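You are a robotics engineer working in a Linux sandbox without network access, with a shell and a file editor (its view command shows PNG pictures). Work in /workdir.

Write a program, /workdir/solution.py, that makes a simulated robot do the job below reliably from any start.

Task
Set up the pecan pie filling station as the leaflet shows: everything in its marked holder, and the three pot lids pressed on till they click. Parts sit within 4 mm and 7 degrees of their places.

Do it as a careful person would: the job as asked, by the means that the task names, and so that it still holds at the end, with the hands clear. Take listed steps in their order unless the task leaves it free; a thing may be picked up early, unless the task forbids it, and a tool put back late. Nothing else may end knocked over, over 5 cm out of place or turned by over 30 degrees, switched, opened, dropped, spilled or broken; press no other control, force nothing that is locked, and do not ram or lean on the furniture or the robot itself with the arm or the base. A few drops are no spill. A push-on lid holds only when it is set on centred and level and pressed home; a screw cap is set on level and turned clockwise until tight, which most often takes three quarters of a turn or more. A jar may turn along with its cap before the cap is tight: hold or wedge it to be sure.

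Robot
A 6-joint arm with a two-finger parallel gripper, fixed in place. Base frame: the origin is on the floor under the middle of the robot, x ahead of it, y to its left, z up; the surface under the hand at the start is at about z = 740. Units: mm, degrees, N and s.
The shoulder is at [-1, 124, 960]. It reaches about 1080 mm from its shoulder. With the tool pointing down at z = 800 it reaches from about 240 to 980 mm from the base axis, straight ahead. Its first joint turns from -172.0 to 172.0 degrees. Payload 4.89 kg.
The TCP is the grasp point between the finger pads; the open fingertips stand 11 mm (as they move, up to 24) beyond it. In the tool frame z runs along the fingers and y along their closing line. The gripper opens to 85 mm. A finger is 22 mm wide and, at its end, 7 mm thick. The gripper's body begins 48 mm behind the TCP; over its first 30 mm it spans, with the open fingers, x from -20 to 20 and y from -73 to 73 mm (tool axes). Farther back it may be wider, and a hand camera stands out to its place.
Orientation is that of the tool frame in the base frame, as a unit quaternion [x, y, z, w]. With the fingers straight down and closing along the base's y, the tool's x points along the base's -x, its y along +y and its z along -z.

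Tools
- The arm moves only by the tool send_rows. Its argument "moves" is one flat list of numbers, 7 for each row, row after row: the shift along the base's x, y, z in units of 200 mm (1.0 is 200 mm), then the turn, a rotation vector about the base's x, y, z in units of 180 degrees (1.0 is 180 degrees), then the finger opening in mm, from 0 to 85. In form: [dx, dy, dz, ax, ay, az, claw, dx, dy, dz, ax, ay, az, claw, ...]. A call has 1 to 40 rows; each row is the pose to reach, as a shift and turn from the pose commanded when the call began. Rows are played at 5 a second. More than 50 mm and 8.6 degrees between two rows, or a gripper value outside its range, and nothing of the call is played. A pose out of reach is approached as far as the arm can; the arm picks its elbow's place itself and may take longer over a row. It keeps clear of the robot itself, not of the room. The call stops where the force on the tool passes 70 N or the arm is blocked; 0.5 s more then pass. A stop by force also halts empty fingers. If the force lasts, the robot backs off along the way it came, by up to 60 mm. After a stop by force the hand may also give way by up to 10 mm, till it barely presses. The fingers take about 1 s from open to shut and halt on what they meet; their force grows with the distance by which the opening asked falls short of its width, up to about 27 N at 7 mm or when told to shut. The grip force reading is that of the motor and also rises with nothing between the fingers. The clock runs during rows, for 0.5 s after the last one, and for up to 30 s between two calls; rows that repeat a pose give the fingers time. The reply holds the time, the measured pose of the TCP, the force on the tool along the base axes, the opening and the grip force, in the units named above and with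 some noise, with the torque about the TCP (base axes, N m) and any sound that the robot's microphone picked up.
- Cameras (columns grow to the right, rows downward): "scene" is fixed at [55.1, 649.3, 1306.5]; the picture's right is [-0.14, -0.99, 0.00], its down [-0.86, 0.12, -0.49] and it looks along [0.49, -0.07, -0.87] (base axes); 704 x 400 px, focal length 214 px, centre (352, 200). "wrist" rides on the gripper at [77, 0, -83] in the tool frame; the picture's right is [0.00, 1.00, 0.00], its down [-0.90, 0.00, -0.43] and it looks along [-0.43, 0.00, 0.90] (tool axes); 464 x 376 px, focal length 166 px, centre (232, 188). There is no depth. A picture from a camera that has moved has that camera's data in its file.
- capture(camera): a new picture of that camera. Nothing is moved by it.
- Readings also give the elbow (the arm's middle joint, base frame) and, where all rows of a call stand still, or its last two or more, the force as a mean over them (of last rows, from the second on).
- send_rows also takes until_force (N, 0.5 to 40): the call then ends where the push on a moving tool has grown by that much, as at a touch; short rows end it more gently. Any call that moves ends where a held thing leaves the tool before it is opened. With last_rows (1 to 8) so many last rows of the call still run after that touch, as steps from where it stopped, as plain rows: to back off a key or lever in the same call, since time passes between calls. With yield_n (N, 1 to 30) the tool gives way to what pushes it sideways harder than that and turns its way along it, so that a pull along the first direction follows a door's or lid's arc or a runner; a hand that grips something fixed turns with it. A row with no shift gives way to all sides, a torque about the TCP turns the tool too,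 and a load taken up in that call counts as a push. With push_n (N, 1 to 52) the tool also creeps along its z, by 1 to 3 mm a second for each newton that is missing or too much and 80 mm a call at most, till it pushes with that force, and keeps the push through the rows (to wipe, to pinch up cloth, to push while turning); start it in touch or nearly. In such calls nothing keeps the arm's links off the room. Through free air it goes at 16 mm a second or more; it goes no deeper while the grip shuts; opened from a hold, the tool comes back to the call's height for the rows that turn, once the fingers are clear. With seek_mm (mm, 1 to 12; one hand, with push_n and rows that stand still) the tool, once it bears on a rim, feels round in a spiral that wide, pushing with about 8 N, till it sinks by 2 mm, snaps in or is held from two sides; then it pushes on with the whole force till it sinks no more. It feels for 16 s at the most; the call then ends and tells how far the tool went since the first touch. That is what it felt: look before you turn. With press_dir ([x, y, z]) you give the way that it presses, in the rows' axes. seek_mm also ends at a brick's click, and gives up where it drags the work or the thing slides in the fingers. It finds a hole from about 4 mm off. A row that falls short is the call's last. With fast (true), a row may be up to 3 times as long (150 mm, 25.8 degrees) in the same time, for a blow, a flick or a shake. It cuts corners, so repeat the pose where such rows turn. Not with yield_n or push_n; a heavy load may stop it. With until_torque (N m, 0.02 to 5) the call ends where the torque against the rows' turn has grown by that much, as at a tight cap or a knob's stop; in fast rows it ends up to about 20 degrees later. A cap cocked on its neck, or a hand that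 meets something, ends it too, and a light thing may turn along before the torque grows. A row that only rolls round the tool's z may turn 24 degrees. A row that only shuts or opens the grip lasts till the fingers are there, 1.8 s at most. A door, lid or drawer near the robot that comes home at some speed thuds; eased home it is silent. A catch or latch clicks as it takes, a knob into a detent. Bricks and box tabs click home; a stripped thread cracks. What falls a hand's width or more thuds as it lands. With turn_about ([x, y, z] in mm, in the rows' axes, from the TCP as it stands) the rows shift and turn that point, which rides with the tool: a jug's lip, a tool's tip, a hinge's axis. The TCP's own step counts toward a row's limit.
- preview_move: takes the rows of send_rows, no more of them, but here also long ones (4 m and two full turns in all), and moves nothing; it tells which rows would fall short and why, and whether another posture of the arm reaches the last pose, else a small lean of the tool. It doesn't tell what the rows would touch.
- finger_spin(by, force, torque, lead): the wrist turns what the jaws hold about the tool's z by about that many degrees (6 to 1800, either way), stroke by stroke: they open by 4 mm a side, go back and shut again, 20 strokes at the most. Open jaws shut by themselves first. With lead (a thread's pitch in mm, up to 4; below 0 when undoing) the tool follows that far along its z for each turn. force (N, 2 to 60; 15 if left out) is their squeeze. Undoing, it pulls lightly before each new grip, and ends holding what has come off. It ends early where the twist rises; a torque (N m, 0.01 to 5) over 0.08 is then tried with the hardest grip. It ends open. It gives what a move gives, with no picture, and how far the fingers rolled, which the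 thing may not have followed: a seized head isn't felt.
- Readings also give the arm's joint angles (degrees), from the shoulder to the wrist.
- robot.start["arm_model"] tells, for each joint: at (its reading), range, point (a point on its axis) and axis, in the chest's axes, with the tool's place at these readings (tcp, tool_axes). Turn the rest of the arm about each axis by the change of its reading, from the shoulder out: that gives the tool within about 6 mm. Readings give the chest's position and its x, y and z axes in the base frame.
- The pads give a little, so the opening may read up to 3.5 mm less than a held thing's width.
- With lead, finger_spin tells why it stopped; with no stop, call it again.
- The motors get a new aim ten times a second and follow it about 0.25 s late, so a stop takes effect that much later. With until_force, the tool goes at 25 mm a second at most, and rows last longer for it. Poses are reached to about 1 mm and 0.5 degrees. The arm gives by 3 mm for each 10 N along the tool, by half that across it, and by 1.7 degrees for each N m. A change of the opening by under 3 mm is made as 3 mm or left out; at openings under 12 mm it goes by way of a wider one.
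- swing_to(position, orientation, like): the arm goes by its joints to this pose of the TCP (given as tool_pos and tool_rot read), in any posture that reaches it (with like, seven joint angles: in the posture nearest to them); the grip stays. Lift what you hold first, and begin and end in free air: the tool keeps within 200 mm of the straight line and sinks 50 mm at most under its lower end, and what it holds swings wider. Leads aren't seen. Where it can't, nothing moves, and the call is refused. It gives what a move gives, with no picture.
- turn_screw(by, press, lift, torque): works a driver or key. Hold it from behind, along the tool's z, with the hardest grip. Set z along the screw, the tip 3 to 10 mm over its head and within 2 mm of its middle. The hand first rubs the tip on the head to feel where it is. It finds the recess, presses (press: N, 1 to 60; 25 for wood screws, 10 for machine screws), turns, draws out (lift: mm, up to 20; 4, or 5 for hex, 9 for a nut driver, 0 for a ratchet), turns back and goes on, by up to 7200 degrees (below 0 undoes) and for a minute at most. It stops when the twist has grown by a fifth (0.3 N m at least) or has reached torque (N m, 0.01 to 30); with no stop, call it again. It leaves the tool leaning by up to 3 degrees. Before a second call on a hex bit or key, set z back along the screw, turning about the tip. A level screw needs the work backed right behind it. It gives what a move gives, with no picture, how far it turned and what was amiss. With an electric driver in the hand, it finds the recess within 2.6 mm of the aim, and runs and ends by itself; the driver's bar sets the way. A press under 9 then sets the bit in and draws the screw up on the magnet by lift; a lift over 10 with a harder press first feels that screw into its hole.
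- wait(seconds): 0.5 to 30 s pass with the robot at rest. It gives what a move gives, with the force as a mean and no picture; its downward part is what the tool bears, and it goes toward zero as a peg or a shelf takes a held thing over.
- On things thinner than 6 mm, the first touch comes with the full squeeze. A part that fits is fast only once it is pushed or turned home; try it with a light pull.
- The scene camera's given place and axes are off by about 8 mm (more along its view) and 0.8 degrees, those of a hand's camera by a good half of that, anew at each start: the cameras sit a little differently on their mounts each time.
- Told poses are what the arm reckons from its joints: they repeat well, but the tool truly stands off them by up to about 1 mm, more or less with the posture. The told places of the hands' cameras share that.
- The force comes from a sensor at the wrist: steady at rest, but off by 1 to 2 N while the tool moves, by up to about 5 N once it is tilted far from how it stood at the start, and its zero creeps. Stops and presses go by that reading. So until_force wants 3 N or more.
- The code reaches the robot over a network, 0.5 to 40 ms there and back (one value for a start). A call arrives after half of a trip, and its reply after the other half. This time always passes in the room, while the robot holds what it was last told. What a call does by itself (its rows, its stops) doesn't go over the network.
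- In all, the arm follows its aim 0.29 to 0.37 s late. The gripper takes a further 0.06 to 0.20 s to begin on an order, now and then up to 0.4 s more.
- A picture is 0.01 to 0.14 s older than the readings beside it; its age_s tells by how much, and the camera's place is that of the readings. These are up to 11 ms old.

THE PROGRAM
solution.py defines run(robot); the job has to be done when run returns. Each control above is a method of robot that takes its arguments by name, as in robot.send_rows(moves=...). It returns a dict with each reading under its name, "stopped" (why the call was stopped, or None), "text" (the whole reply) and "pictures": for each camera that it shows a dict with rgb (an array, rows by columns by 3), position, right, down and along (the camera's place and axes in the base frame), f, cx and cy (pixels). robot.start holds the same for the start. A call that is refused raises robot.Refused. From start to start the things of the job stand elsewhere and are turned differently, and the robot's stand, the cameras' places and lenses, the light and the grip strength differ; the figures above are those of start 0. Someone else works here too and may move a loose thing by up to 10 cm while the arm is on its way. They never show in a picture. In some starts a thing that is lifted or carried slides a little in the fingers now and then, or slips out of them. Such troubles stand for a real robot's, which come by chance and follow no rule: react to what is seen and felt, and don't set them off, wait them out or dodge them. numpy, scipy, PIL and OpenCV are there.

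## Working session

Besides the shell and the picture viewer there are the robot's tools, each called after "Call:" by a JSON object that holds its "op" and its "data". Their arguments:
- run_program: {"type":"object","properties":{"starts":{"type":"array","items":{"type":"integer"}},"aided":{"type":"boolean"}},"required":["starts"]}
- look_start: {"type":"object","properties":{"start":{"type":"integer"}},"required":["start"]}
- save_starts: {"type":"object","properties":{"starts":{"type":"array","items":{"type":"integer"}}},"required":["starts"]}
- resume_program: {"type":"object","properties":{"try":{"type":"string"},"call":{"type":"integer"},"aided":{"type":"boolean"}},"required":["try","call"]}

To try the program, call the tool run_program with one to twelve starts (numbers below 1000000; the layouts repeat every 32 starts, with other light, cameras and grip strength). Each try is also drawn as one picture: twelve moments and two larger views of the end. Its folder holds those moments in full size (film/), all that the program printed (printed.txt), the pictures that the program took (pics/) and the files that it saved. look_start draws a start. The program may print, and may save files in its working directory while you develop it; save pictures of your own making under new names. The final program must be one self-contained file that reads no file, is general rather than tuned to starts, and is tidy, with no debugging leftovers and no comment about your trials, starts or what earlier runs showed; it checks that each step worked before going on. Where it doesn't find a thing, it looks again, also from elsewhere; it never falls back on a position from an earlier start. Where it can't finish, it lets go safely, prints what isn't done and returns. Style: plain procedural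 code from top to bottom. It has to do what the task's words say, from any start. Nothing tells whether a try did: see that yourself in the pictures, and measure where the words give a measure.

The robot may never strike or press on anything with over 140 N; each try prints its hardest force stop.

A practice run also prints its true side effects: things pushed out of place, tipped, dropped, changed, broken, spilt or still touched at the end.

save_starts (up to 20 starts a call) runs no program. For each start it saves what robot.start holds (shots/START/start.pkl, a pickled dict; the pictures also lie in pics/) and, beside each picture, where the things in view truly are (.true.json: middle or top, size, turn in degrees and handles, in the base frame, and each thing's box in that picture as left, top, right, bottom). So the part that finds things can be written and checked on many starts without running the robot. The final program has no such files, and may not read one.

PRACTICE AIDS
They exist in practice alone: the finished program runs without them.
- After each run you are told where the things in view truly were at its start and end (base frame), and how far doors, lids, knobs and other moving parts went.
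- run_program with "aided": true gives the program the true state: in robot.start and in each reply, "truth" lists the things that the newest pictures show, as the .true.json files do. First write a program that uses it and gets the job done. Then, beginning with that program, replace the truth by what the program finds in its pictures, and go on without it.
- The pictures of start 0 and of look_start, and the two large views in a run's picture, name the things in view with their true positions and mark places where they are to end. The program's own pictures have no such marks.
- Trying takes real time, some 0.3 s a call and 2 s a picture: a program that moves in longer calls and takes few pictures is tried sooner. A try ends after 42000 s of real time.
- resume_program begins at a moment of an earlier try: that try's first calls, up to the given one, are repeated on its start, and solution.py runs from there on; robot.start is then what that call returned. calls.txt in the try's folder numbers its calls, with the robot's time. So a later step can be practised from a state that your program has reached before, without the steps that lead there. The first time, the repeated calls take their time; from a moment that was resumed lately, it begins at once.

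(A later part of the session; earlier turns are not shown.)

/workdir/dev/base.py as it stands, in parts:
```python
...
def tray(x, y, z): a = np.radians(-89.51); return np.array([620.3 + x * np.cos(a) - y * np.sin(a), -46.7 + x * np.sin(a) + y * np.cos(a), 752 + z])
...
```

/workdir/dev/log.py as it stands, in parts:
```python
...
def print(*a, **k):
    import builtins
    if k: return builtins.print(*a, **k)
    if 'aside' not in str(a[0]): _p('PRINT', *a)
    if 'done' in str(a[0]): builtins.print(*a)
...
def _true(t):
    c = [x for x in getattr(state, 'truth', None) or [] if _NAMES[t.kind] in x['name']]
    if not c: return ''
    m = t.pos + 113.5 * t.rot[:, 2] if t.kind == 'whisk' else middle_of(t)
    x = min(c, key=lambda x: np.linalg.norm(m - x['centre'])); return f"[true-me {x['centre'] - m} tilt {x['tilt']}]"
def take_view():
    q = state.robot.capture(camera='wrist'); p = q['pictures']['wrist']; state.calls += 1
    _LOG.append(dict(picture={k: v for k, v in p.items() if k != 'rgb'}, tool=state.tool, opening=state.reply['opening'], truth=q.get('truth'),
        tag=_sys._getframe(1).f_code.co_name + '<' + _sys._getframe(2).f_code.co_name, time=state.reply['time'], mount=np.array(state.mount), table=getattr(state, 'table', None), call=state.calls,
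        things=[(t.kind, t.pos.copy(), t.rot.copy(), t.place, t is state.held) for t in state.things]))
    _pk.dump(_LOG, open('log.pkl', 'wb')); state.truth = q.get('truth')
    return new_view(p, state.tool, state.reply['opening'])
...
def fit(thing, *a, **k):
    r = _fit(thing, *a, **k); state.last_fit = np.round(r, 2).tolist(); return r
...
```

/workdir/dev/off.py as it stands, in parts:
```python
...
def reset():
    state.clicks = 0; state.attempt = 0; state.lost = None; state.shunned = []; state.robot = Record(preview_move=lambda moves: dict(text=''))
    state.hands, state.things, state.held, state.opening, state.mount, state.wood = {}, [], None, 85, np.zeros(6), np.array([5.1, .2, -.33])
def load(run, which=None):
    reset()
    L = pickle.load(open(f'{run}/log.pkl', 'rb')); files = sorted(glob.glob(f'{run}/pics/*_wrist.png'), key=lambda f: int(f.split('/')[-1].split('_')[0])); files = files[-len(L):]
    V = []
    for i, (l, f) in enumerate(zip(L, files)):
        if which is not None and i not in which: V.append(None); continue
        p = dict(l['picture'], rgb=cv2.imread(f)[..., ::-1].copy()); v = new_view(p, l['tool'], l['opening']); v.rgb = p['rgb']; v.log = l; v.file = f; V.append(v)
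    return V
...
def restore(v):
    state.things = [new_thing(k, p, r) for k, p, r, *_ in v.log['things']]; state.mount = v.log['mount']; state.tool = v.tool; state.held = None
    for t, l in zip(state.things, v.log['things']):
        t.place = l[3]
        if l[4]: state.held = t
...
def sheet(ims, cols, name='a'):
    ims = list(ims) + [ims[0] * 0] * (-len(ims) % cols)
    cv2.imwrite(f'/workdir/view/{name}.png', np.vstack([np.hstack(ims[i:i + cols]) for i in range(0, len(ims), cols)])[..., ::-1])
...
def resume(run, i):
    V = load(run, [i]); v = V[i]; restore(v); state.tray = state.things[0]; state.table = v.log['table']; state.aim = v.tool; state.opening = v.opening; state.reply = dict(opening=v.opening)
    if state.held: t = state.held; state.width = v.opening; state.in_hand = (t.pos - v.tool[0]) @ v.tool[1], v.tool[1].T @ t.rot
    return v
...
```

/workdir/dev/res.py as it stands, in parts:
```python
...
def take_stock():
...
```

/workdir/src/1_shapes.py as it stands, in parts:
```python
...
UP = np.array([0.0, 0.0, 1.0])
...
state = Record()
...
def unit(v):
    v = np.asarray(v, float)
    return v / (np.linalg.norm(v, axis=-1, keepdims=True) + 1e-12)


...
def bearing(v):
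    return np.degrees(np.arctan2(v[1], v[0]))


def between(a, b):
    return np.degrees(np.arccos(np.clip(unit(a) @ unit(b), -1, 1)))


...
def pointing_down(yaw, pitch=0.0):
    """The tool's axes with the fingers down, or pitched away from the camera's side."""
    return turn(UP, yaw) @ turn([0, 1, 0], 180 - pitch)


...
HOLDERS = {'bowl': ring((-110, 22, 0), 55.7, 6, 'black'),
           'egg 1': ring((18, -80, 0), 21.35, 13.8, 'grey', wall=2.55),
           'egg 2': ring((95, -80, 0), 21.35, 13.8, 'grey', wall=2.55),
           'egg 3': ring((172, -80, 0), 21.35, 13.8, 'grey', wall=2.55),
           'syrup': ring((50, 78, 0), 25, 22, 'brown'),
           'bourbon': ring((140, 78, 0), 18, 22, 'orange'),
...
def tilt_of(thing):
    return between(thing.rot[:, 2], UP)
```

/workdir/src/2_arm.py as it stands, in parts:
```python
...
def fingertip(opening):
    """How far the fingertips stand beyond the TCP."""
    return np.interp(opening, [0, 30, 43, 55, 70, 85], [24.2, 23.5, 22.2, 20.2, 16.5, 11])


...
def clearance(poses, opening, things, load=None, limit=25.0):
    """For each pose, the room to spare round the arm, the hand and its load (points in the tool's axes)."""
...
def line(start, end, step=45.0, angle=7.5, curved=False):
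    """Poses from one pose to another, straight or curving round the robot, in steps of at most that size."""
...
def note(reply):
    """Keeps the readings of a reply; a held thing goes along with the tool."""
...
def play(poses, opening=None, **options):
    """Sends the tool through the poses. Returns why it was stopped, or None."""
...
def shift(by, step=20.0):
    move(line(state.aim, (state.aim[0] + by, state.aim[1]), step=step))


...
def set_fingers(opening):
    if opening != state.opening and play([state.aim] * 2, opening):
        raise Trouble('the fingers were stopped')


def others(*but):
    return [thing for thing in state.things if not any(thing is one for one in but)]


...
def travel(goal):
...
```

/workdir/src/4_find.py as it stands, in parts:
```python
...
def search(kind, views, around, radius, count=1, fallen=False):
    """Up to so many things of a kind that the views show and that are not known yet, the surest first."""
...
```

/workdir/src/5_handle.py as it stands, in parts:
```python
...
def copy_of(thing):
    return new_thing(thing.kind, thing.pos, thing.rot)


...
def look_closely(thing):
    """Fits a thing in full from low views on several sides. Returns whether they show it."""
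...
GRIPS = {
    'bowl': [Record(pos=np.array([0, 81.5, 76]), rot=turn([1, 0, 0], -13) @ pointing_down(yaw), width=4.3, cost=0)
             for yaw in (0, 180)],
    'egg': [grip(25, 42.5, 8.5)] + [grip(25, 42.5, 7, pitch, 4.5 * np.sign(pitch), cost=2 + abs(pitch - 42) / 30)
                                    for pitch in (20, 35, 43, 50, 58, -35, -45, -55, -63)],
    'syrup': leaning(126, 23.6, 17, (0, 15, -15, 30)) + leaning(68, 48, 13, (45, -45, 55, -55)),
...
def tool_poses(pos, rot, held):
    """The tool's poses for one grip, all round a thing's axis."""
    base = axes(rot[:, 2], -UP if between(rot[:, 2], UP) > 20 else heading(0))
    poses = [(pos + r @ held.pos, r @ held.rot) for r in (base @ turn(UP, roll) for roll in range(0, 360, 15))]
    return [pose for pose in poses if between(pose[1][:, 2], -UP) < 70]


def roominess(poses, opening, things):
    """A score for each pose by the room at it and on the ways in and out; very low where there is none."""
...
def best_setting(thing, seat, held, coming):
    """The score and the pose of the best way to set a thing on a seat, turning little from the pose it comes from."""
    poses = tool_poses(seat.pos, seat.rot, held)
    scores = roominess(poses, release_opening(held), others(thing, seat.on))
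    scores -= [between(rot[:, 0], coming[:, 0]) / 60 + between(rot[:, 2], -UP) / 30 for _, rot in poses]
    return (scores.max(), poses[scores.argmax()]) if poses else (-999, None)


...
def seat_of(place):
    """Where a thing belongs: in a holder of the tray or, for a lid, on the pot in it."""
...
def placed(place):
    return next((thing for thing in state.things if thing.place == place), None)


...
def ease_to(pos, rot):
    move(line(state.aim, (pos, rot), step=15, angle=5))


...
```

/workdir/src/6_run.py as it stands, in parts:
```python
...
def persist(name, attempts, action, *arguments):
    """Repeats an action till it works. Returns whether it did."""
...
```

```bash
cd /workdir && cat dev/eg3.py; python3 dev/eg3.py runs/027_* | cut -c1-200; cat dev/expb.py
```

```text
exec(open('/workdir/dev/off.py').read())
import re
np.set_printoptions(formatter=dict(float=lambda v:f'{v:4.1f}'))
for run in sys.argv[1:]:
    L=pickle.load(open(run+'/log.pkl','rb')); reset(); last={}
    for i,l in enumerate(L[:-1]):
        n=L[i+1]
        for a in l['things']:
            if a[0]=='egg' and a[4]: last={k:v for k,v in last.items() if any(b[3]==k for b in l['things'])}
        if l['tag'].startswith('grasp') or l['tag'].startswith('pick_up'):
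            for k in list(last):
                if np.hypot(*(last[k][2]-l['tool'][0])[:2])<25 and l['tool'][0][2]<900: del last[k]
        if l['tag']!='look<look_closely' or l['opening']>30: continue
        for a,b in zip(l['things'],n['things']):
            if a[0]=='egg' and a[3] and b[3]==a[3] and not np.allclose(a[2],b[2]) and not b[4]:
                _,p,r,place,_=b; tr=n['things'][0]; s=tr[1]+tr[2]@HOLDERS[place].at
                f,th=(p-s)[:2],r[:2,2]*57.3
                if place in last:
                    f0,th0,_,t0=last[place]; print(run[-2:],place,f"dt {l['time']-t0:4.0f} f",f0,'->',f,f'|f| {np.hypot(*f0):.2f} worst {(2.6+np.hypot(*f0))*2:.1f} th',th0,'->',th,f'{np.hypot(*th0):.1f} -> {np.hypot(*th):.1f}')
                last[place]=(f,th,p,l['time'])
13 egg 3 dt  776 f [-0.4 -0.7] -> [-0.9 -1.7] |f| 0.82 worst 6.8 th [-4.1  1.9] -> [ 6.4  7.0] 4.5 -> 9.4
13 egg 2 dt  611 f [ 0.3 -0.2] -> [ 0.1 -0.5] |f| 0.38 worst 6.0 th [ 2.9 -2.8] -> [ 2.7 -2.9] 4.0 -> 4.0
13 egg 1 dt  403 f [ 0.2 -0.8] -> [-0.1 -1.0] |f| 0.87 worst 6.9 th [ 2.3 -2.9] -> [ 4.6 -1.0] 3.7 -> 4.8
13 egg 3 dt   20 f [ 0.3 -0.8] -> [ 0.3 -0.7] |f| 0.88 worst 7.0 th [ 4.3 -0.3] -> [ 4.2 -0.4] 4.3 -> 4.2
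13 egg 2 dt  150 f [ 0.1 -0.5] -> [ 0.0 -0.4] |f| 0.55 worst 6.3 th [ 2.7 -2.9] -> [ 2.8 -3.2] 4.0 -> 4.2
14 egg 3 dt  608 f [ 0.9  0.2] -> [ 0.5 -0.4] |f| 0.96 worst 7.1 th [-0.3  4.4] -> [ 0.4  6.0] 4.4 -> 6.0
14 egg 2 dt  505 f [ 0.5 -0.9] -> [ 0.0 -0.9] |f| 1.02 worst 7.2 th [ 1.7 -3.1] -> [ 2.5 -3.0] 3.5 -> 3.9
16 egg 3 dt  555 f [-0.6  0.5] -> [-1.2 -0.2] |f| 0.84 worst 6.9 th [ 2.2  3.9] -> [ 7.3  2.9] 4.5 -> 7.8
16 egg 2 dt  486 f [-0.1 -0.6] -> [-0.2 -0.5] |f| 0.57 worst 6.3 th [ 0.5 -4.6] -> [ 0.4 -4.8] 4.6 -> 4.8
16 egg 1 dt  368 f [ 0.2  0.3] -> [-0.3  0.4] |f| 0.38 worst 6.0 th [ 4.3 -1.1] -> [ 5.4 -1.3] 4.4 -> 5.5
16 egg 3 dt   21 f [ 0.5 -0.2] -> [ 0.5 -0.2] |f| 0.57 worst 6.3 th [ 3.2  3.5] -> [ 3.1  3.4] 4.8 -> 4.6
16 egg 2 dt  154 f [-0.2 -0.5] -> [-0.3 -0.3] |f| 0.57 worst 6.3 th [ 0.4 -4.8] -> [ 0.9 -5.3] 4.8 -> 5.4
17 egg 3 dt  726 f [-0.5  0.7] -> [-0.3  0.5] |f| 0.88 worst 7.0 th [-2.5  2.5] -> [-4.6 -0.9] 3.5 -> 4.7
17 egg 2 dt  486 f [-0.6  0.3] -> [-0.8 -0.2] |f| 0.72 worst 6.6 th [-3.2  1.7] -> [-3.1  2.9] 3.7 -> 4.2
18 egg 3 dt  686 f [-0.4  0.5] -> [ 0.2 -0.0] |f| 0.63 worst 6.5 th [-2.7  2.5] -> [-2.9  4.9] 3.7 -> 5.7
18 egg 2 dt  429 f [-0.7 -0.3] -> [-0.8 -0.7] |f| 0.72 worst 6.6 th [-3.5  2.2] -> [-3.3  2.8] 4.1 -> 4.3
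21 egg 3 dt  568 f [ 0.1  0.1] -> [ 0.2 -0.2] |f| 0.15 worst 5.5 th [-4.7  1.9] -> [-4.8  3.4] 5.1 -> 5.8
21 egg 2 dt  485 f [-0.6 -0.6] -> [-1.3 -0.5] |f| 0.87 worst 6.9 th [ 1.2 -3.8] -> [ 2.8 -4.1] 4.0 -> 5.0
21 egg 1 dt  410 f [ 0.8 -0.1] -> [-0.5 -0.5] |f| 0.84 worst 6.9 th [ 3.2  2.5] -> [ 5.9  3.2] 4.1 -> 6.7
21 egg 3 dt  112 f [ 0.2 -0.2] -> [ 0.1 -0.3] |f| 0.31 worst 5.8 th [-4.8  3.4] -> [-4.8  3.6] 5.8 -> 6.0
21 egg 2 dt  112 f [-1.3 -0.5] -> [-1.3 -0.4] |f| 1.39 worst 8.0 th [ 2.8 -4.1] -> [ 2.7 -4.2] 5.0 -> 5.0
22 egg 3 dt  607 f [-0.5 -0.1] -> [-0.6 -1.1] |f| 0.47 worst 6.1 th [-1.0  4.7] -> [ 1.0  7.0] 4.8 -> 7.0
22 egg 2 dt  567 f [-0.8 -0.0] -> [-1.1 -0.7] |f| 0.79 worst 6.8 th [-3.3  2.7] -> [-2.3  4.8] 4.3 -> 5.3
22 egg 1 dt  358 f [-0.5 -0.5] -> [-0.6 -0.7] |f| 0.71 worst 6.6 th [-2.9 -2.8] -> [-2.6 -2.8] 4.0 -> 3.8
22 egg 3 dt   19 f [ 1.0  0.3] -> [ 1.1  0.3] |f| 1.10 worst 7.4 th [ 2.2  1.6] -> [ 2.1  1.7] 2.7 -> 2.7
22 egg 2 dt  338 f [-1.1 -0.7] -> [-1.2 -1.0] |f| 1.34 worst 7.9 th [-2.3  4.8] -> [-2.2  5.2] 5.3 -> 5.6
23 egg 3 dt 1183 f [ 0.3  1.1] -> [-0.2  0.4] |f| 1.09 worst 7.4 th [ 3.2  1.6] -> [ 3.9  3.0] 3.6 -> 4.9
23 egg 2 dt 1075 f [-0.3 -0.4] -> [-0.9 -0.5] |f| 0.47 worst 6.1 th [ 1.7 -3.7] -> [ 5.0 -3.0] 4.0 -> 5.9
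23 egg 1 dt  904 f [ 1.1  0.0] -> [ 0.2 -0.3] |f| 1.07 worst 7.3 th [ 3.3  1.2] -> [ 5.1  1.8] 3.5 -> 5.4
23 egg 3 dt  505 f [-0.2  0.4] -> [-0.1  0.3] |f| 0.42 worst 6.0 th [ 3.9  3.0] -> [ 3.7  3.1] 4.9 -> 4.8
23 egg 2 dt  505 f [-0.9 -0.5] -> [-0.9 -0.6] |f| 0.99 worst 7.2 th [ 5.0 -3.0] -> [ 5.1 -2.9] 5.9 -> 5.9
23 egg 1 dt  505 f [ 0.2 -0.3] -> [ 0.2 -0.3] |f| 0.36 worst 5.9 th [ 5.1  1.8] -> [ 5.1  1.8] 5.4 -> 5.4
23 egg 3 dt  234 f [-0.1  0.3] -> [-0.2  0.3] |f| 0.35 worst 5.9 th [ 3.7  3.1] -> [ 4.0  3.1] 4.8 -> 5.1
23 egg 2 dt  234 f [-0.9 -0.6] -> [-0.9 -0.6] |f| 1.10 worst 7.4 th [ 5.1 -2.9] -> [ 5.2 -3.0] 5.9 -> 6.0
exec(open('/workdir/dev/off.py').read())
import re
np.set_printoptions(formatter=dict(float=lambda v:f'{v:4.1f}'))
for run in sys.argv[1:]:
    if not os.path.exists(run+'/exp.pkl'): continue
    for r in sorted(pickle.load(open(run+'/exp.pkl','rb')),key=lambda r:r['place']):
        u=r['u']; F=np.array([u[:2],np.cross(UP,u)[:2]]); s=r['seat']
        th=lambda R: F@R[:2,2]*57.3
        c=lambda p,R: F@(p+20.5*R[:,2]-s)[:2]
        tr=lambda q:(re.search(r'tilt (\d+)',q['truth']) or [0,'?'])[1]
        print(run[-2:],r['place'][-1],r['rnd'],f"y.u{abs(r['tool'][1][:,1]@u):.1f} k{len(r['tries'])}",'pre',th(r['pre'][1]),'rel',th(r['rel'][1]),c(*r['rel']),'->',c(r['post'][0]['pos'],r['post'][0]['rot']),' '.join(f"{th(q['rot'])}{tr(q)}" for q in r['post']), [round(q['t']-r['post'][0]['t']) for q in r['post']][1:] if r['rnd'] in (0,5) else '')
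```

```bash
cd /workdir && cat > dev/exp_lid.py <<'E'

STEPS = STEPS[:3]
_REC = []
def snap(tag):
    v = take_view()
    _REC.append(dict(tag=tag, i=len(_LOG) - 1, F=state.reply['wrist_force'], T=state.reply['ft_torque'], pos=state.tool[0], aim=state.aim[0], clicks=state.clicks))
    _pk.dump(_REC, open('exp.pkl', 'wb'))
def press_lid(lid):
    toward = -state.tray.rot[:, 1]
    poses = [(lid.pos + UP * (17 + fingertip(24)), pointing_down(yaw)) for yaw in range(0, 360, 15)]
    scores = roominess(poses, 24, others(lid)) - [between(rot[:, 0], toward) for _, rot in poses]
    pos, rot = poses[scores.argmax()]
    travel((pos + 20 * UP, rot))
    set_fingers(24)
    ease_to(pos, rot)
    snap('before')
    unloaded = state.reply['wrist_force'][2]
    while not state.clicks and state.reply['wrist_force'][2] - unloaded < 52 and pos[2] - state.aim[0][2] < 36:
        shift(-3 * UP, 0.8)
        snap('press')
    play(line(state.aim, (pos, rot), step=6))
    ease_to(pos, rot)
    snap('after')
    shift(15 * UP)
    return state.clicks > 0
def run(robot):
    state.robot, state.hands, state.things, state.tray, state.held, state.lost = robot, {}, [], None, None, None
    state.mount, state.wood, state.opening, state.clicks = np.zeros(6), np.array([5.1, 0.2, -0.33]), 85, 0
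    note(robot.start)
    state.aim = state.tool
    take_stock()
    for kind, place in STEPS:
        persist(place, 3, try_step, kind, place)
E
python3 dev/res.py runs/027_start16 78 9 dev/exp_lid.py; sed -n 100,107p runs/027_start16/trace.txt | cut -c1-150
```

```text
resume call 395 571.5
 551.4 c288 v75 in hand 0.85 foot [-0.2  0.  -0.5] turn [-0.  -0.3 -0. ] width 53.6 tilt 0.8 [true-me [ 0.7  0.1 -0.7] tilt 0]
 551.4 c288 v75 seen_seat [ 0.1  0.2 -0. ] [0.87, 296.66, 0.27] 
 555.3 c290 v75 creep True foot z 751.5 xy [460.3 340.8] F [0.1, -0.6, 1.6] 
 567.5 c297 v77 look_closely chocolate [0.84, 213.94, 0.28] [460.7 340.8 792.9] tilt 0.3 az -112 [true-me [ 0.3 -0.8  0.1] tilt 0] 
 567.5 c297 v77 sits_well chocolate True off [-0.   0.8 -0.5] foot 1.05 
 567.5 c297 v77 try_step chocolate True ----------------- 
 571.5 c300 v78 still_there lid True [0.91, 107.36, 0.39] [true-me [-0.3  0.1  0. ] tilt 0] 
 577.5 c303 v78 grasp lid True score 56 beta 0 tilt 0 open 73 width 58.9 grip 29.7 
```

Call:
{"op": "resume_program", "data": {"try": "runs/027_start16", "call": 395, "aided": true}}

```text
start 16: the program ran to its end; ended at 684 s after 99 calls; force stops 0; side effects: none; picture: runs/028_start16/film.png
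truly, at the start (base frame, mm): filling station tray middle [365.0, 482.0, 763.0], turned -54.0 degrees; small mixing bowl middle [171.0, 826.0, 778.0], turned 84.0 degrees; brown egg middle [-59.0, 636.0, 761.0], turned 105.0 degrees; brown egg middle [121.0, 453.0, 759.0], turned 70.0 degrees; brown egg middle [-126.0, 727.0, 760.0], turned -73.0 degrees; sugar pot middle [672.0, 354.0, 782.0], turned 8.0 degrees; pecan pot middle [567.0, 160.0, 782.0], turned 32.0 degrees; chocolate chip pot middle [631.0, 54.0, 782.0], turned -145.0 degrees; corn syrup bottle middle [482.0, 46.0, 807.0], turned -8.0 degrees; bourbon bottle middle [771.0, 281.0, 796.0], turned 82.0 degrees; short whisk middle [219.0, 333.0, 759.0], turned -47.0 degrees; pot lid middle [398.0, 140.0, 747.0], turned 159.0 degrees; pot lid middle [596.0, 258.0, 747.0], turned -138.0 degrees; pot lid middle [698.0, 248.0, 747.0], turned 50.0 degrees; leaflet middle [580.0, 712.0, 873.0], turned -41.0 degrees
truly, at the end (base frame, mm): filling station tray middle [365.0, 482.0, 763.0], turned -54.0 degrees; small mixing bowl middle [317.0, 586.0, 789.0], turned 83.0 degrees; brown egg middle [313.0, 421.0, 779.0], turned 91.0 degrees; brown egg middle [355.0, 356.0, 779.0], turned 99.0 degrees; brown egg middle [403.0, 297.0, 779.0], turned 178.0 degrees; sugar pot middle [371.0, 465.0, 793.0], turned 68.0 degrees; pecan pot middle [416.0, 403.0, 793.0], turned 33.0 degrees; chocolate chip pot middle [461.0, 340.0, 793.0], turned -145.0 degrees; corn syrup bottle middle [457.0, 487.0, 818.0], turned -8.0 degrees; bourbon bottle middle [510.0, 415.0, 807.0], turned 82.0 degrees; short whisk middle [219.0, 333.0, 759.0], turned -47.0 degrees; pot lid middle [371.0, 465.0, 834.0], turned -141.0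 degrees; pot lid middle [416.0, 403.0, 834.0], turned -78.0 degrees; pot lid middle [461.0, 340.0, 834.0], turned 5.0 degrees; leaflet middle [580.0, 712.0, 873.0], turned -41.0 degrees
```

```bash
cd /workdir && cat > dev/expl.py <<'E'
exec(open('/workdir/dev/off.py').read())
np.set_printoptions(formatter=dict(float=lambda v:f'{v:5.2f}'))
for run in sys.argv[1:]:
    R=pickle.load(open(run+'/exp.pkl','rb')); V=load(run,[r['i'] for r in R]); ims=[]
    for r in R:
        v=V[r['i']]; restore(v); state.tray=state.things[0]
        tray=copy_of(state.tray); q=fit(tray,[v],[2,2,2,.5,.5,.5],(4,2.5,1.5,1.5),itself=state.tray)
        row=''
        for p in ('egg 1','egg 2','egg 3'):
            e=placed(p); t=copy_of(e); s=fit(t,[v],[3,3,0,0,0,0],(5,3,2,1.5,1.5),itself=e)
            d=(t.pos-e.pos)@state.tray.rot
            row+=f' {d[:2]}' if s[1]>20 else ' '*14
        tl=[x['tilt'] for x in v.log['truth'] or [] if 'brown egg' in x['name']]
        print(r['tag'][:3],r['clicks'],'z',f"{r['pos'][2]:.1f}/{r['aim'][2]:.1f}",'xy',((r['pos']-r['aim'])@state.tray.rot)[:2],'F',(np.array(r['F'])@state.tray.rot).round(1).tolist(),'tray',((tray.pos-state.tray.pos)@state.tray.rot),row,tl)
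        if r['tag']=='before': ims.append(v.rgb)
    sheet(ims,3)
E
python3 dev/expl.py runs/028_start16
```

```text
bef 0 z 868.6/868.2 xy [ 0.23  0.14] F [1.3, -0.3, 1.3] tray [-0.09  0.03 -0.45]  [-0.16  0.24] [-0.25  0.32] [ 0.34  0.30] [5, 5, 6]
pre 0 z 865.7/865.4 xy [-0.06  0.23] F [0.8, -0.7, 1.1] tray [-0.14 -0.04 -0.57]  [-0.17  0.14] [-0.30  0.25] [ 0.08  0.27] [5, 5, 6]
pre 0 z 865.5/862.4 xy [-0.10  0.51] F [1.1, -1.8, 8.1] tray [-0.01 -0.15 -0.66]  [-0.14  0.08] [-0.22  0.18] [ 0.16  0.20] [5, 5, 6]
pre 0 z 865.4/859.4 xy [ 0.04  0.53] F [0.3, -1.7, 15.1] tray [ 0.06  0.03 -0.41]  [-0.07  0.29] [-0.06  0.31] [ 0.60  0.33] [5, 5, 6]
pre 1 z 864.3/856.4 xy [ 0.27 -0.01] F [0.7, -3.8, 20.1] tray [-0.23 -0.01 -0.38]  [-0.28  0.18] [-0.29  0.29] [ 0.36  0.38] [5, 5, 6]
aft 1 z 867.5/867.7 xy [-0.40 -0.22] F [1.2, 0.3, 0.0] tray [-0.08  0.03 -0.62]  [-0.26  0.21] [-0.40  0.31] [ 0.13  0.44] [5, 5, 6]
bef 0 z 868.2/868.0 xy [-0.27 -0.10] F [1.3, 0.1, 0.6] tray [-0.10 -0.04 -0.01]  [ 0.03  0.10] [-0.26  0.29] [ 0.14  0.28] [5, 5, 6]
pre 0 z 865.8/865.3 xy [ 0.00 -0.03] F [0.5, -0.5, 2.6] tray [-0.18 -0.23 -0.03]  [-0.03 -0.03] [-0.26  0.22] [ 1.62  0.72] [5, 5, 8]
pre 0 z 865.6/862.3 xy [ 0.07  0.41] F [0.8, -1.1, 9.9] tray [-0.04 -0.18  0.03]  [ 0.10 -0.05] [-0.23  0.21] [ 1.52  0.65] [5, 5, 8]
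pre 0 z 865.4/859.3 xy [ 0.10  1.13] F [0.7, -2.4, 14.8] tray [-0.14 -0.07 -0.10]  [ 0.03  0.12] [-0.30  0.30] [ 1.48  0.76] [5, 5, 8]
pre 0 z 865.1/856.3 xy [ 0.20  0.93] F [0.6, -1.7, 21.5] tray [ 0.03  0.01 -0.23]  [ 0.29  0.18] [-0.09  0.46] [ 1.86  0.97] [5, 5, 8]
pre 1 z 863.9/853.3 xy [ 0.25  1.51] F [1.2, -3.3, 27.4] tray [ 0.05  0.06  0.04]  [ 0.12  0.23] [-0.18  0.45] [ 1.71  0.93] [5, 5, 8]
aft 1 z 867.5/867.7 xy [-0.09  0.36] F [0.9, -0.3, 0.1] tray [-0.24  0.17 -0.07]  [-0.02  0.37] [-0.33  0.54] [ 1.56  1.06] [5, 5, 8]
bef 0 z 868.2/868.1 xy [ 0.33 -0.12] F [1.3, 0.1, 0.6] tray [ 0.08 -0.01 -0.05]  [ 0.11  0.20] [-0.03  0.30] [ 1.85  0.84] [5, 5, 8]
pre 0 z 865.7/865.4 xy [-0.16  0.26] F [0.9, 0.4, 1.9] tray [ 0.08 -0.00 -0.18]  [ 0.15  0.20] [ 0.05  0.30] [ 1.87  0.88] [5, 5, 8]
pre 0 z 865.6/862.4 xy [ 0.06  0.22] F [-0.7, 0.5, 7.5] tray [ 0.31 -0.15 -0.21]  [ 0.42  0.07] [ 0.27  0.23] [ 2.13  0.76] [5, 5, 8]
pre 0 z 865.4/859.4 xy [ 0.16  0.52] F [-0.9, -0.8, 14.6] tray [ 0.34 -0.24 -0.24]  [ 0.45  0.01] [ 0.29  0.14] [ 2.08  0.73] [5, 5, 8]
pre 1 z 864.2/856.4 xy [-0.20  0.53] F [-1.9, -2.2, 20.0] tray [ 0.10 -0.04 -0.01]  [-0.02  0.16] [-0.08  0.21] [ 1.84  0.80] [5, 5, 8]
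aft 1 z 867.8/868.0 xy [ 0.23 -0.05] F [1.1, -0.0, 0.4] tray [ 0.02 -0.16 -0.30]  [ 0.30  0.09] [ 0.10  0.21] [ 1.80  0.81] [5, 5, 8]
```

View /workdir/view/a.png

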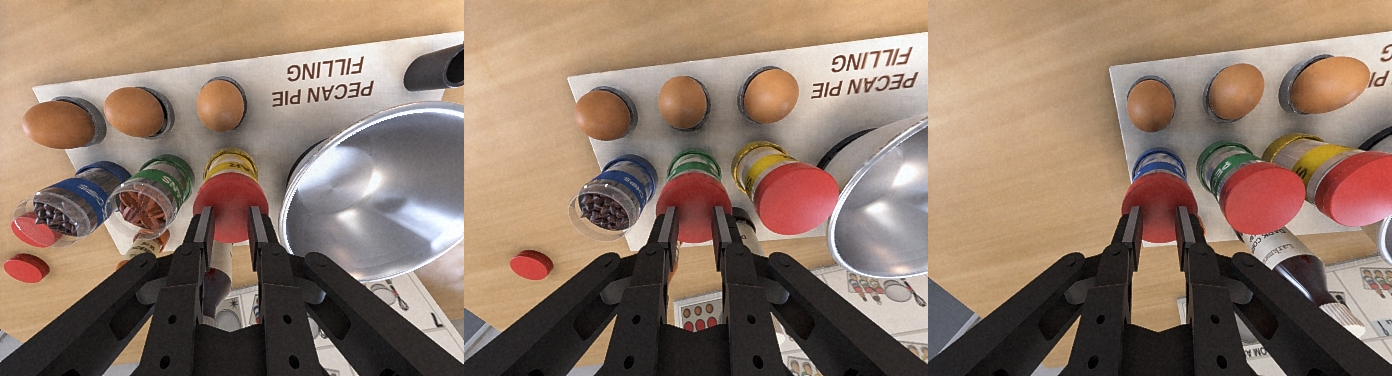

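```bash
cd /workdir && cat > dev/exp_drift.py <<'E'

STEPS = STEPS[:-1]
_REC = []
def eggs(tag):
    row = {}
    for p in ('egg 1', 'egg 2', 'egg 3'):
        try:
            e = placed(p); look_closely(e)
            row[p] = (e.pos - seat_of(p).pos, e.rot[:, 2].copy(), _true(e))
        except Trouble: pass
    _REC.append(dict(tag=tag, t=state.reply['time'], row=row, tray=state.tray.rot))
    _pk.dump(_REC, open('exp.pkl', 'wb'))
def run(robot):
    state.robot, state.hands, state.things, state.tray, state.held, state.lost = robot, {}, [], None, None, None
    state.mount, state.wood, state.opening, state.clicks = np.zeros(6), np.array([5.1, 0.2, -0.33]), 85, 0
    note(robot.start)
    state.aim = state.tool
    take_stock(); state.shunned = []
    eggs('start')
    eggs('again')
    for kind, place in STEPS:
        persist(place, 3, try_step, kind, place)
        eggs(place)
E
for r in 13 22; do grep -n -E "try_step egg 1 True|still_there syrup" runs/027_start$r/trace.txt | head -2| cut -c1-150; done
```

```text
99: 578.6 c297 v75 try_step egg 1 True ----------------- 
100: 585.7 c300 v76 still_there syrup True [0.85, 154.08, 0.32] [true-me [ 0.7 -0.  -0.5] tilt 0] 
75: 451.6 c234 v59 try_step egg 1 True ----------------- 
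76: 458.3 c237 v60 still_there syrup True [0.1, 158.46, 0.58] [true-me [-0.  -0.6 -0.5] tilt 0] 
```

```bash
cd /workdir && python3 dev/res.py runs/027_start13 76 4 dev/exp_drift.py
```

```text
resume call 395 585.7
```

Call:
{"op": "resume_program", "data": {"try": "runs/027_start13", "call": 395, "aided": true}}

```text
start 13: the program ran to its end; ended at 1197 s after 476 calls; force stops 0; side effects: none; picture: runs/029_start13/film.png
truly, at the start (base frame, mm): filling station tray middle [529.0, 465.0, 763.0], turned -48.0 degrees; small mixing bowl middle [305.0, 780.0, 778.0], turned 84.0 degrees; brown egg middle [123.0, 702.0, 759.0], turned 38.0 degrees; brown egg middle [291.0, 512.0, 760.0], turned 145.0 degrees; brown egg middle [42.0, 613.0, 760.0], turned -158.0 degrees; sugar pot middle [980.0, 214.0, 782.0], turned -113.0 degrees; pecan pot middle [847.0, 61.0, 782.0], turned 37.0 degrees; chocolate chip pot middle [879.0, 180.0, 782.0], turned 34.0 degrees; corn syrup bottle middle [664.0, 155.0, 807.0], turned -68.0 degrees; bourbon bottle middle [750.0, 291.0, 796.0], turned 109.0 degrees; short whisk middle [390.0, 324.0, 759.0], turned -49.0 degrees; pot lid middle [709.0, -3.0, 747.0], turned -113.0 degrees; pot lid middle [897.0, 358.0, 747.0], turned -4.0 degrees; pot lid middle [540.0, 185.0, 747.0], turned 150.0 degrees
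truly, at the end (base frame, mm): filling station tray middle [529.0, 465.0, 763.0], turned -48.0 degrees; small mixing bowl middle [473.0, 562.0, 789.0], turned 85.0 degrees; brown egg middle [482.0, 396.0, 779.0], turned 112.0 degrees; brown egg middle [534.0, 339.0, 779.0], turned 37.0 degrees; brown egg middle [586.0, 285.0, 779.0], turned 140.0 degrees; sugar pot middle [538.0, 448.0, 793.0], turned 143.0 degrees; pecan pot middle [588.0, 391.0, 793.0], turned 37.0 degrees; chocolate chip pot middle [639.0, 333.0, 793.0], turned 64.0 degrees; corn syrup bottle middle [620.0, 479.0, 818.0], turned -68.0 degrees; bourbon bottle middle [680.0, 412.0, 807.0], turned 109.0 degrees; short whisk middle [390.0, 324.0, 759.0], turned -49.0 degrees; pot lid middle [538.0, 448.0, 834.0], turned -68.0 degrees; pot lid middle [955.0, 374.0, 747.0], turned -1.0 degrees; pot lid middle [540.0, 185.0, 747.0], turned 150.0 degrees; leaflet middle [765.0, 632.0, 873.0], turned -36.0 degrees
```

```bash
cd /workdir && cat > dev/expd.py <<'E'
import pickle,sys,re,numpy as np
np.set_printoptions(formatter=dict(float=lambda v:f'{v:4.1f}'))
for run in sys.argv[1:]:
    for r in pickle.load(open(run+'/exp.pkl','rb')):
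        R=r['tray']
        print(f"{r['tag'][:13]:13} {r['t']:5.0f}",' | '.join(f"f{(f@R)[:2]} th{(a@R)[:2]*57.3} {np.hypot(*a[:2])*57.3:.1f}({(re.search(r'tilt (.+)]',t) or [0,'?'])[1]})" for f,a,t in r['row'].values()))
E
python3 dev/expd.py runs/029_start13
```

```text
start           618 f[ 0.8 -0.3] th[ 3.6 -0.4] 3.6(3) | f[ 0.3  0.2] th[ 4.3 -0.9] 4.4(5) | f[ 0.4 -1.3] th[-0.7  8.4] 8.4(9)
again           647 f[ 0.7 -0.3] th[ 3.7 -0.4] 3.7(3) | f[ 0.3  0.2] th[ 4.3 -0.8] 4.4(5) | f[ 0.3 -1.2] th[-0.5  8.1] 8.1(9)
syrup           715 f[ 0.8 -0.4] th[ 3.6 -0.2] 3.6(4) | f[ 0.3  0.1] th[ 4.3 -0.7] 4.4(5) | f[ 0.3 -1.2] th[-0.5  8.2] 8.3(9)
bourbon         781 f[ 0.7 -0.4] th[ 3.7 -0.3] 3.7(4) | f[ 0.4  0.2] th[ 4.2 -1.0] 4.3(5) | f[ 0.4 -1.2] th[-0.5  8.3] 8.3(9)
sugar           852 f[ 0.7 -0.5] th[ 3.8 -0.1] 3.8(4) | f[ 0.3  0.1] th[ 4.3 -0.7] 4.3(5) | f[ 0.4 -1.4] th[-0.6  8.6] 8.6(9)
pecans          922 f[ 0.7 -0.8] th[ 3.9  0.5] 3.9(4) | f[ 0.1 -0.1] th[ 4.9 -0.3] 4.9(5) | f[ 0.5 -1.1] th[-0.8  8.0] 8.0(9)
chocolate       994 f[ 0.6 -0.6] th[ 4.0  0.1] 4.0(4) | f[ 0.2 -0.2] th[ 4.6 -0.1] 4.6(5) | f[ 0.5 -1.8] th[-0.8  9.3] 9.3(9)
sugar lid      1074 f[ 0.8 -0.3] th[ 3.6 -0.0] 3.6(4) | f[ 0.1 -0.2] th[ 4.8 -0.1] 4.8(5) | f[ 0.7 -1.6] th[-1.1  9.0] 9.0(9)
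pecans lid     1147 f[ 0.7 -0.4] th[ 3.9  0.1] 3.9(4) | f[ 0.1 -0.3] th[ 4.7  0.1] 4.7(5) | f[ 0.7 -1.6] th[-1.1  9.0] 9.1(9)
chocolate lid  1197 f[ 0.8 -0.4] th[ 3.7  0.1] 3.7(4) | f[ 0.1 -0.2] th[ 4.8 -0.1] 4.8(5) | f[ 0.6 -1.5] th[-1.1  8.9] 8.9(9)
```

```bash
cd /workdir && grep -v "look_closely egg" runs/029_start13/trace.txt | tail -32 | cut -c1-220; echo; sed -n 1,100p runs/027_start13/trace.txt | grep -E "egg" | cut -c1-170 | head -60
```

```text
 872.0 c157 v58 seen_seat [0.2 0.2 0. ] [0.84, 622.59, 0.32] 
 876.0 c159 v58 creep True foot z 751.3 xy [587.9 390. ] F [0.8, 0.7, 0.0] 
 888.2 c166 v60 look_closely pecans [0.79, 199.47, 0.27] [587.4 390.  792.9] tilt 0.3 az 116 [true-me [0.6 1.  0.1] tilt 0] 
 888.2 c166 v60 sits_well pecans True off [-0.2 -0.  -0.6] foot 0.28 
 888.2 c166 v60 try_step pecans True ----------------- 
 929.3 c188 v70 still_there chocolate True [0.79, 109.05, 0.31] [true-me [-0.2  1.2  0. ] tilt 0] 
 936.6 c191 v70 grasp chocolate True score 56 beta 0 tilt 0 open 69 width 54.0 grip 29.2 
 941.5 c194 v71 in hand 0.94 foot [ 0.   0.1 -0.8] turn [0. 0. 0.] width 54.0 tilt 0.5 [true-me [ 0.1  0.7 -1. ] tilt 1]
 941.5 c194 v71 seen_seat [0.1 0.2 0. ] [0.81, 312.14, 0.3] 
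 945.5 c196 v71 creep True foot z 752.0 xy [639.4 331.9] F [0.0, 0.3, 0.7] 
 958.3 c203 v73 look_closely chocolate [0.82, 198.86, 0.3] [638.5 332.4 792.9] tilt 0.1 az -134 [true-me [0.5 0.6 0.1] tilt 0] 
 958.3 c203 v73 sits_well chocolate True off [-0.3 -0.  -0.6] foot 0.21 
 958.3 c203 v73 try_step chocolate True ----------------- 
1001.1 c225 v83 still_there lid True [0.96, 96.22, 0.37] [true-me [0.2 0.8 0. ] tilt 0] 
1006.6 c228 v83 grasp lid True score 56 beta 0 tilt 0 open 73 width 58.3 grip 29.5 
1013.3 c231 v84 in hand 0.82 foot [-0.2  0.5  0.8] turn [-0.1  0.   0. ] width 58.3 tilt 0.3 [true-me [0.3 0.  0.5] tilt 0]
1013.3 c231 v84 seen_seat [0.1 0.1 0. ] [0.71, 550.24, 0.34] 
1016.6 c233 v84 creep True foot z 827.6 xy [537.2 447.3] F [0.1, -0.3, 0.6] 
1033.1 c243 !! None ['heard: snap'] [537.9 447.8 864.5] [-1.7, -1.5, 25.2] 21.9
1036.0 c245 v84 press_lid True 
1036.0 c245 v84 try_step sugar lid True ----------------- 
1081.5 c267 v94 still_there lid False [0.08, 100.43, 0.44] [true-me [58.2 16.5  0. ] tilt 0] 
1081.5 c267 v94 grasp lid False score 57 beta 0 tilt 0 open 73 width 72.9 grip 0.0 
1081.5 c267 v94 try_step pecans lid False ----------------- 
1094.2 c275 v97 search lid [(0.84, [955.0, 374.0, 747.0], 6)] 
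1094.2 c275 v97 find_again lid 
1100.1 c279 v99 look_closely lid [0.97, 176.37, 0.27] [954.9 373.7 746.8] tilt 2.4 az 28 [true-me [0.1 0.3 0.2] tilt 0] 
1100.1 c279 PRINT pecans lid: there is no way to grip it
1100.1 c279 PRINT pecans lid: there is no way to grip it
1147.2 c298 PRINT chocolate lid: there is no way to grip it
1147.2 c298 PRINT chocolate lid: there is no way to grip it
1147.2 c298 PRINT chocolate lid: there is no way to grip it

 105.8 c45 v16 look_closely egg [0.96, 213.81, 0.21] [ 41.6 611.8 760.3] tilt 91.9 az 111 [true-me [ 0.4  1.2 -0.3] tilt 89] 
 112.3 c48 v17 still_there egg True [1.0, 82.11, 0.15] [true-me [ 0.6  1.5 -0.3] tilt 89] 
 120.8 c51 v17 grasp egg True score 46 beta 43 tilt 49 open 58 width 41.3 grip 17.6 
 147.0 c65 v21 look_closely egg [0.98, 446.17, 0.18] [580.8 284.1 779.2] tilt 6.2 az 153 [true-me [ 0.2  0.9 -0.2] tilt 6] 
 147.0 c65 v21 sits_well egg 3 False off [-2.   1.5 -0.9] foot 0.80 
 147.0 c65 v21 try_step egg 3 False ----------------- 
 155.4 c68 v22 still_there egg True [0.91, 67.72, 0.22] [true-me [ 0.   1.  -0.2] tilt 6] 
 162.5 c71 v22 grasp egg True score 54 beta 0 tilt 6 open 58 width 42.1 grip 17.0 
 182.3 c86 v25 look_closely egg [0.99, 433.39, 0.17] [580.3 282.9 779.3] tilt 4.5 az 155 [true-me [ 0.7  1.1 -0.3] tilt 4] 
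 182.3 c86 v25 sits_well egg 3 True off [-2.4  0.2 -0.8] foot 0.82 
 182.3 c86 v25 try_step egg 3 True ----------------- 
 191.4 c91 v27 look_closely egg [0.92, 203.7, 0.26] [290.9 511.7 759.3] tilt 104.9 az 93 [true-me [0.1 0.3 0.7] tilt 104] 
 196.6 c94 v28 still_there egg True [1.0, 92.65, 0.18] [true-me [-0.2  0.8  0.7] tilt 104] 
 202.8 c97 v28 grasp egg True score 50 beta -100 tilt 15 open 69 width 52.4 grip 17.2 
 217.1 c104 v29 try_step egg 2 False ----------------- 
 224.9 c109 v31 look_closely egg [0.97, 207.76, 0.19] [299.9 693.  760. ] tilt 89.7 az -111 [true-me [ 0.1 -0.  -0. ] tilt 91] 
 230.6 c112 v32 still_there egg True [0.97, 66.26, 0.2] [true-me [ 0.1 -0.5 -0. ] tilt 91] 
 237.9 c115 v32 grasp egg True score 44 beta -55 tilt 35 open 58 width 41.3 grip 17.3 
 263.6 c129 v36 look_closely egg [0.99, 443.09, 0.19] [531.1 337.3 779.2] tilt 7.4 az -99 [true-me [ 0.9  0.7 -0.2] tilt 8] 
 263.6 c129 v36 sits_well egg 2 False off [-0.5 -2.9 -0.9] foot 0.80 
 263.6 c129 v36 try_step egg 2 False ----------------- 
 270.4 c132 v37 still_there egg True [0.97, 67.64, 0.2] [true-me [ 0.5  0.5 -0.2] tilt 8] 
 278.1 c135 v37 grasp egg True score 55 beta 0 tilt 7 open 58 width 42.1 grip 17.4 
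 295.1 c146 v40 look_closely egg [0.98, 446.1, 0.18] [534.1 341.1 779. ] tilt 10.9 az 19 [true-me [ 0.9  0.9 -0. ] tilt 10] 
 295.1 c146 v40 sits_well egg 2 False off [ 2.6  0.9 -1.1] foot 2.69 
 295.1 c146 v40 try_step egg 2 False ----------------- 
 302.4 c149 v41 still_there egg True [0.99, 64.88, 0.21] [true-me [ 0.5  1.1 -0. ] tilt 10] 
 309.9 c152 v41 grasp egg True score 53 beta 0 tilt 11 open 58 width 41.3 grip 17.0 
 326.7 c163 v44 look_closely egg [0.99, 493.86, 0.19] [533.8 339.2 779.3] tilt 5.7 az -41 [true-me [ 1.2  0.8 -0.3] tilt 6] 
 326.7 c163 v44 sits_well egg 2 False off [ 2.2 -1.1 -0.8] foot 0.78 
 326.7 c163 v44 try_step egg 2 False ----------------- 
 333.9 c166 v45 still_there egg True [1.0, 69.61, 0.19] [true-me [ 0.9  0.7 -0.3] tilt 6] 
 340.9 c169 v45 grasp egg True score 55 beta 0 tilt 6 open 58 width 42.1 grip 18.5 
 359.2 c180 v48 look_closely egg [1.0, 476.01, 0.18] [533.4 338.7 779.4] tilt 4.0 az -44 [true-me [ 0.6  0.3 -0.4] tilt 4] 
 359.2 c180 v48 sits_well egg 2 True off [ 1.8 -1.6 -0.7] foot 0.38 
 359.2 c180 v48 try_step egg 2 True ----------------- 
 369.8 c185 v50 look_closely egg [0.94, 218.75, 0.25] [122.3 701.4 759.5] tilt 96.8 az -49 [true-me [ 0.7  0.6 -0.5] tilt 98] 
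 375.1 c188 v51 still_there egg True [0.91, 65.08, 0.25] [true-me [ 1.6 -0.  -0.5] tilt 98] 
 382.8 c191 v51 grasp egg True score 25 beta -55 tilt 42 open 58 width 42.4 grip 18.2 
 412.2 c205 v55 look_closely egg [0.98, 434.73, 0.2] [483.  398.7 779.1] tilt 8.2 az 23 [true-me [ 1.   1.3 -0.1] tilt 8] 
 412.2 c205 v55 sits_well egg 1 False off [ 2.5  0.9 -1. ] foot 1.41 
 412.2 c205 v55 try_step egg 1 False ----------------- (3s)
 419.2 c208 v56 still_there egg True [0.99, 65.92, 0.19] [true-me [ 0.8  1.5 -0.1] tilt 8] 
 426.3 c211 v56 grasp egg True score 53 beta 0 tilt 8 open 58 width 42.1 grip 16.7 
 446.5 c225 v59 look_closely egg [0.98, 463.75, 0.2] [482.7 398.  779.3] tilt 5.3 az -4 [true-me [ 0.3  1.  -0.3] tilt 5] 
 446.5 c225 v59 sits_well egg 1 False off [ 2.3  0.2 -0.8] foot 0.51 
 446.5 c225 v59 try_step egg 1 False ----------------- 
 453.4 c228 v60 still_there egg True [0.99, 68.72, 0.28] [true-me [-0.   1.2 -0.3] tilt 5] 
 460.3 c231 v60 grasp egg True score 54 beta 0 tilt 5 open 58 width 41.3 grip 16.9 
 478.9 c242 v63 look_closely egg [0.99, 458.53, 0.2] [482.8 397.1 779.3] tilt 5.3 az 1 [true-me [ 1.2  0.9 -0.3] tilt 5] 
 478.9 c242 v63 sits_well egg 1 False off [ 2.4 -0.7 -0.8] foot 0.80 
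 478.9 c242 v63 try_step egg 1 False ----------------- 
 486.0 c245 v64 still_there egg True [1.0, 69.6, 0.24] [true-me [ 0.9  0.7 -0.3] tilt 5] 
 492.9 c248 v64 grasp egg True score 54 beta 0 tilt 5 open 58 width 41.3 grip 16.4 
 511.2 c259 v67 look_closely egg [0.98, 440.52, 0.19] [480.6 395.  779.4] tilt 6.7 az -102 [true-me [ 0.4  1.  -0.4] tilt 6] 
 511.2 c259 v67 sits_well egg 1 False off [ 0.2 -2.8 -0.7] foot 1.00 
 511.2 c259 v67 try_step egg 1 False ----------------- 
 518.0 c262 v68 still_there egg True [0.98, 66.76, 0.22] [true-me [ 0.3  0.9 -0.4] tilt 6] 
 524.9 c265 v68 grasp egg True score 55 beta 0 tilt 7 open 58 width 41.3 grip 16.4 
 546.8 c280 v71 look_closely egg [0.98, 419.46, 0.21] [481.4 395.2 779.4] tilt 4.9 az -70 [true-me [ 0.6  0.8 -0.4] tilt 5] 
```

```bash
cd /workdir && cat > dev/eg5.py <<'E'
"""true tilt timeline of each egg after its acceptance"""
exec(open('/workdir/dev/off.py').read())
import re
for run in sys.argv[1:]:
    L=pickle.load(open(run+'/log.pkl','rb')); reset(); print(run)
    tr=L[-1]['things'][0]; T=open(run+'/trace.txt').read().split('\n')
    for p in ('egg 3','egg 2','egg 1'):
        s=tr[1]+tr[2]@HOLDERS[p].at
        acc=[int(re.search(r' v(\d+) ',l)[1]) for l in T if f'try_step {p} True' in l]
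        if not acc: continue
        e=[t for t in L[acc[0]+1]['things'] if t[3]==p][0]; u=unit(e[2][:2,2]); f=(e[1]-s)[:2]
        row=f"  {p} t{L[acc[0]]['time']:.0f} tilt {between(e[2][:,2],UP):.1f} az {bearing(u)-bearing(tr[2][:,0]):4.0f} foot along {f@u:4.1f} perp {f@[-u[1],u[0]]:4.1f}:"; last=None; tl=0
        for i,l in list(enumerate(L))[acc[0]:]:
            if any(t[4] and t[0]=='whisk' for t in l['things']): break
            for x in l['truth'] or []:
                if 'brown egg' in x['name'] and np.hypot(*(x['centre']-s)[:2])<6:
                    if x['tilt']!=last: row+=f" {x['tilt']}@{tl:.0f}-{l['time']:.0f}(n{sum(bool(t[3]) for t in l['things'])})" if last is not None else f" {x['tilt']}"
                    last=x['tilt']; tl=l['time']
        print(row)
E
python3 dev/eg5.py runs/027_*
```

```text
runs/027_start13
  egg 3 t182 tilt 4.5 az  203 foot along  0.0 perp  0.8: 4 6@270-290(n3) 8@302-322(n3) 9@419-441(n4)
  egg 2 t359 tilt 4.0 az    5 foot along  0.4 perp  0.1: 4 5@554-574(n4)
  egg 1 t579 tilt 3.7 az   -4 foot along  0.8 perp -0.4: 3 4@597-611(n5)
runs/027_start14
  egg 3 t220 tilt 4.4 az  138 foot along  0.2 perp -0.9: 5 6@668-697(n10)
  egg 2 t335 tilt 3.5 az  -16 foot along  1.0 perp -0.0: 4
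  egg 1 t478 tilt 3.3 az   69 foot along  0.8 perp -0.2: 4 5@708-734(n11)
runs/027_start16
  egg 3 t182 tilt 4.5 az  114 foot along  0.1 perp  0.8: 6 8@618-644(n11)
  egg 2 t266 tilt 4.6 az  -30 foot along  0.5 perp -0.2: 5
  egg 1 t396 tilt 4.4 az   40 foot along  0.1 perp  0.4: 5
runs/027_start17
  egg 3 t255 tilt 3.5 az  178 foot along  0.9 perp -0.1: 4 5@342-366(n3)
  egg 2 t507 tilt 3.7 az  194 foot along  0.7 perp  0.0: 4
  egg 1 t558 tilt 4.8 az   73 foot along  0.3 perp -0.0: 6
runs/027_start18
  egg 3 t250 tilt 3.7 az  188 foot along  0.6 perp -0.1: 5
  egg 2 t520 tilt 4.1 az  199 foot along  0.4 perp  0.6: 4
  egg 1 t564 tilt 4.5 az  -97 foot along  0.1 perp -0.9: 4
runs/027_start21
  egg 3 t443 tilt 5.1 az  248 foot along -0.1 perp -0.1: 6
  egg 2 t538 tilt 4.0 az   17 foot along  0.4 perp -0.8: 4
  egg 1 t624 tilt 4.1 az  127 foot along  0.6 perp -0.6: 6
runs/027_start22
  egg 3 t178 tilt 4.8 az  149 foot along -0.0 perp  0.5: 6 7@703-729(n12)
  egg 2 t230 tilt 4.3 az  188 foot along  0.6 perp  0.5: 4
  egg 1 t452 tilt 4.0 az  -89 foot along  0.7 perp  0.1: 4
runs/027_start23
  egg 3 t322 tilt 3.6 az   67 foot along  0.7 perp  0.8: 4
  egg 2 t441 tilt 4.0 az  -23 foot along  0.2 perp -0.4: 5 6@560-580(n4)
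  egg 1 t624 tilt 3.5 az   62 foot along  1.0 perp -0.3: 5
```

```bash
cd /workdir && cat > /tmp/d.py <<'E'
exec(open('/workdir/dev/off.py').read())
v=resume('runs/029_start13',100)
for t in state.things: print(t.kind,t.place,t.pos.round(),round(tilt_of(t),1))
lid=max([t for t in state.things if t.kind=='lid'],key=lambda t:t.pos[0])
for g in GRIPS['lid']:
    poses=tool_poses(lid.pos,lid.rot,g)
    print(clearance(poses,73,others(lid)).round(1)); print(roominess(poses,73,others(lid)).round())
    print(best_setting(lid,seat_of('pecans lid'),g,poses[0][1])[0])
E
python3 /tmp/d.py
```

```text
tray None [528. 464. 752.] 0.0
leaflet None [765. 632. 740.] 0.0
bowl bowl [472. 561. 750.] 0.6
lid None [539. 184. 740.] 0.0
lid sugar lid [537. 447. 828.] 0.3
chocolate chocolate [639. 333. 751.] 0.1
pecans pecans [588. 390. 751.] 0.3
sugar sugar [537. 447. 751.] 0.6
syrup syrup [620. 479. 751.] 0.2
bourbon bourbon [679. 411. 751.] 0.3
whisk None [316. 408. 751.] 85.9
flat None [172. 597. 740.] 0.0
egg egg 1 [481. 397. 751.] 3.6
egg egg 3 [582. 281. 751.] 9.1
egg egg 2 [532. 340. 751.] 4.8
lid None [955. 374. 740.] 2.4
[-999. -999. -999. -999. -999. -999. -999. -999. -999. -999. -999. -999. -999. -999. -999. -999. -999. -999. -999. -999. -999. -999. -999. -999.]
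[-999. -999. -999. -999. -999. -999. -999. -999. -999. -999. -999. -999. -999. -999. -999. -999. -999. -999. -999. -999. -999. -999. -999. -999.]
28.53294885241421
[-999.    18.9   25.  -999.  -999.  -999.  -999.  -999.  -999.  -999.  -999.  -999.  -999.  -999.  -999.  -999.  -999.  -999.  -999.  -999.  -999.  -999.  -999.  -999. ]
[-999. -999. -999. -999. -999. -999. -999. -999. -999. -999. -999. -999. -999. -999. -999. -999. -999. -999. -999. -999. -999. -999. -999. -999.]
28.068151382955342
[-999. -999. -999. -999. -999. -999. -999. -999. -999. -999. -999. -999. -999. -999.   25. -999. -999. -999. -999. -999. -999. -999. -999. -999.]
[-999. -999. -999. -999. -999. -999. -999. -999. -999. -999. -999. -999. -999. -999. -999. -999. -999. -999. -999. -999. -999. -999. -999. -999.]
28.079204741521764
```

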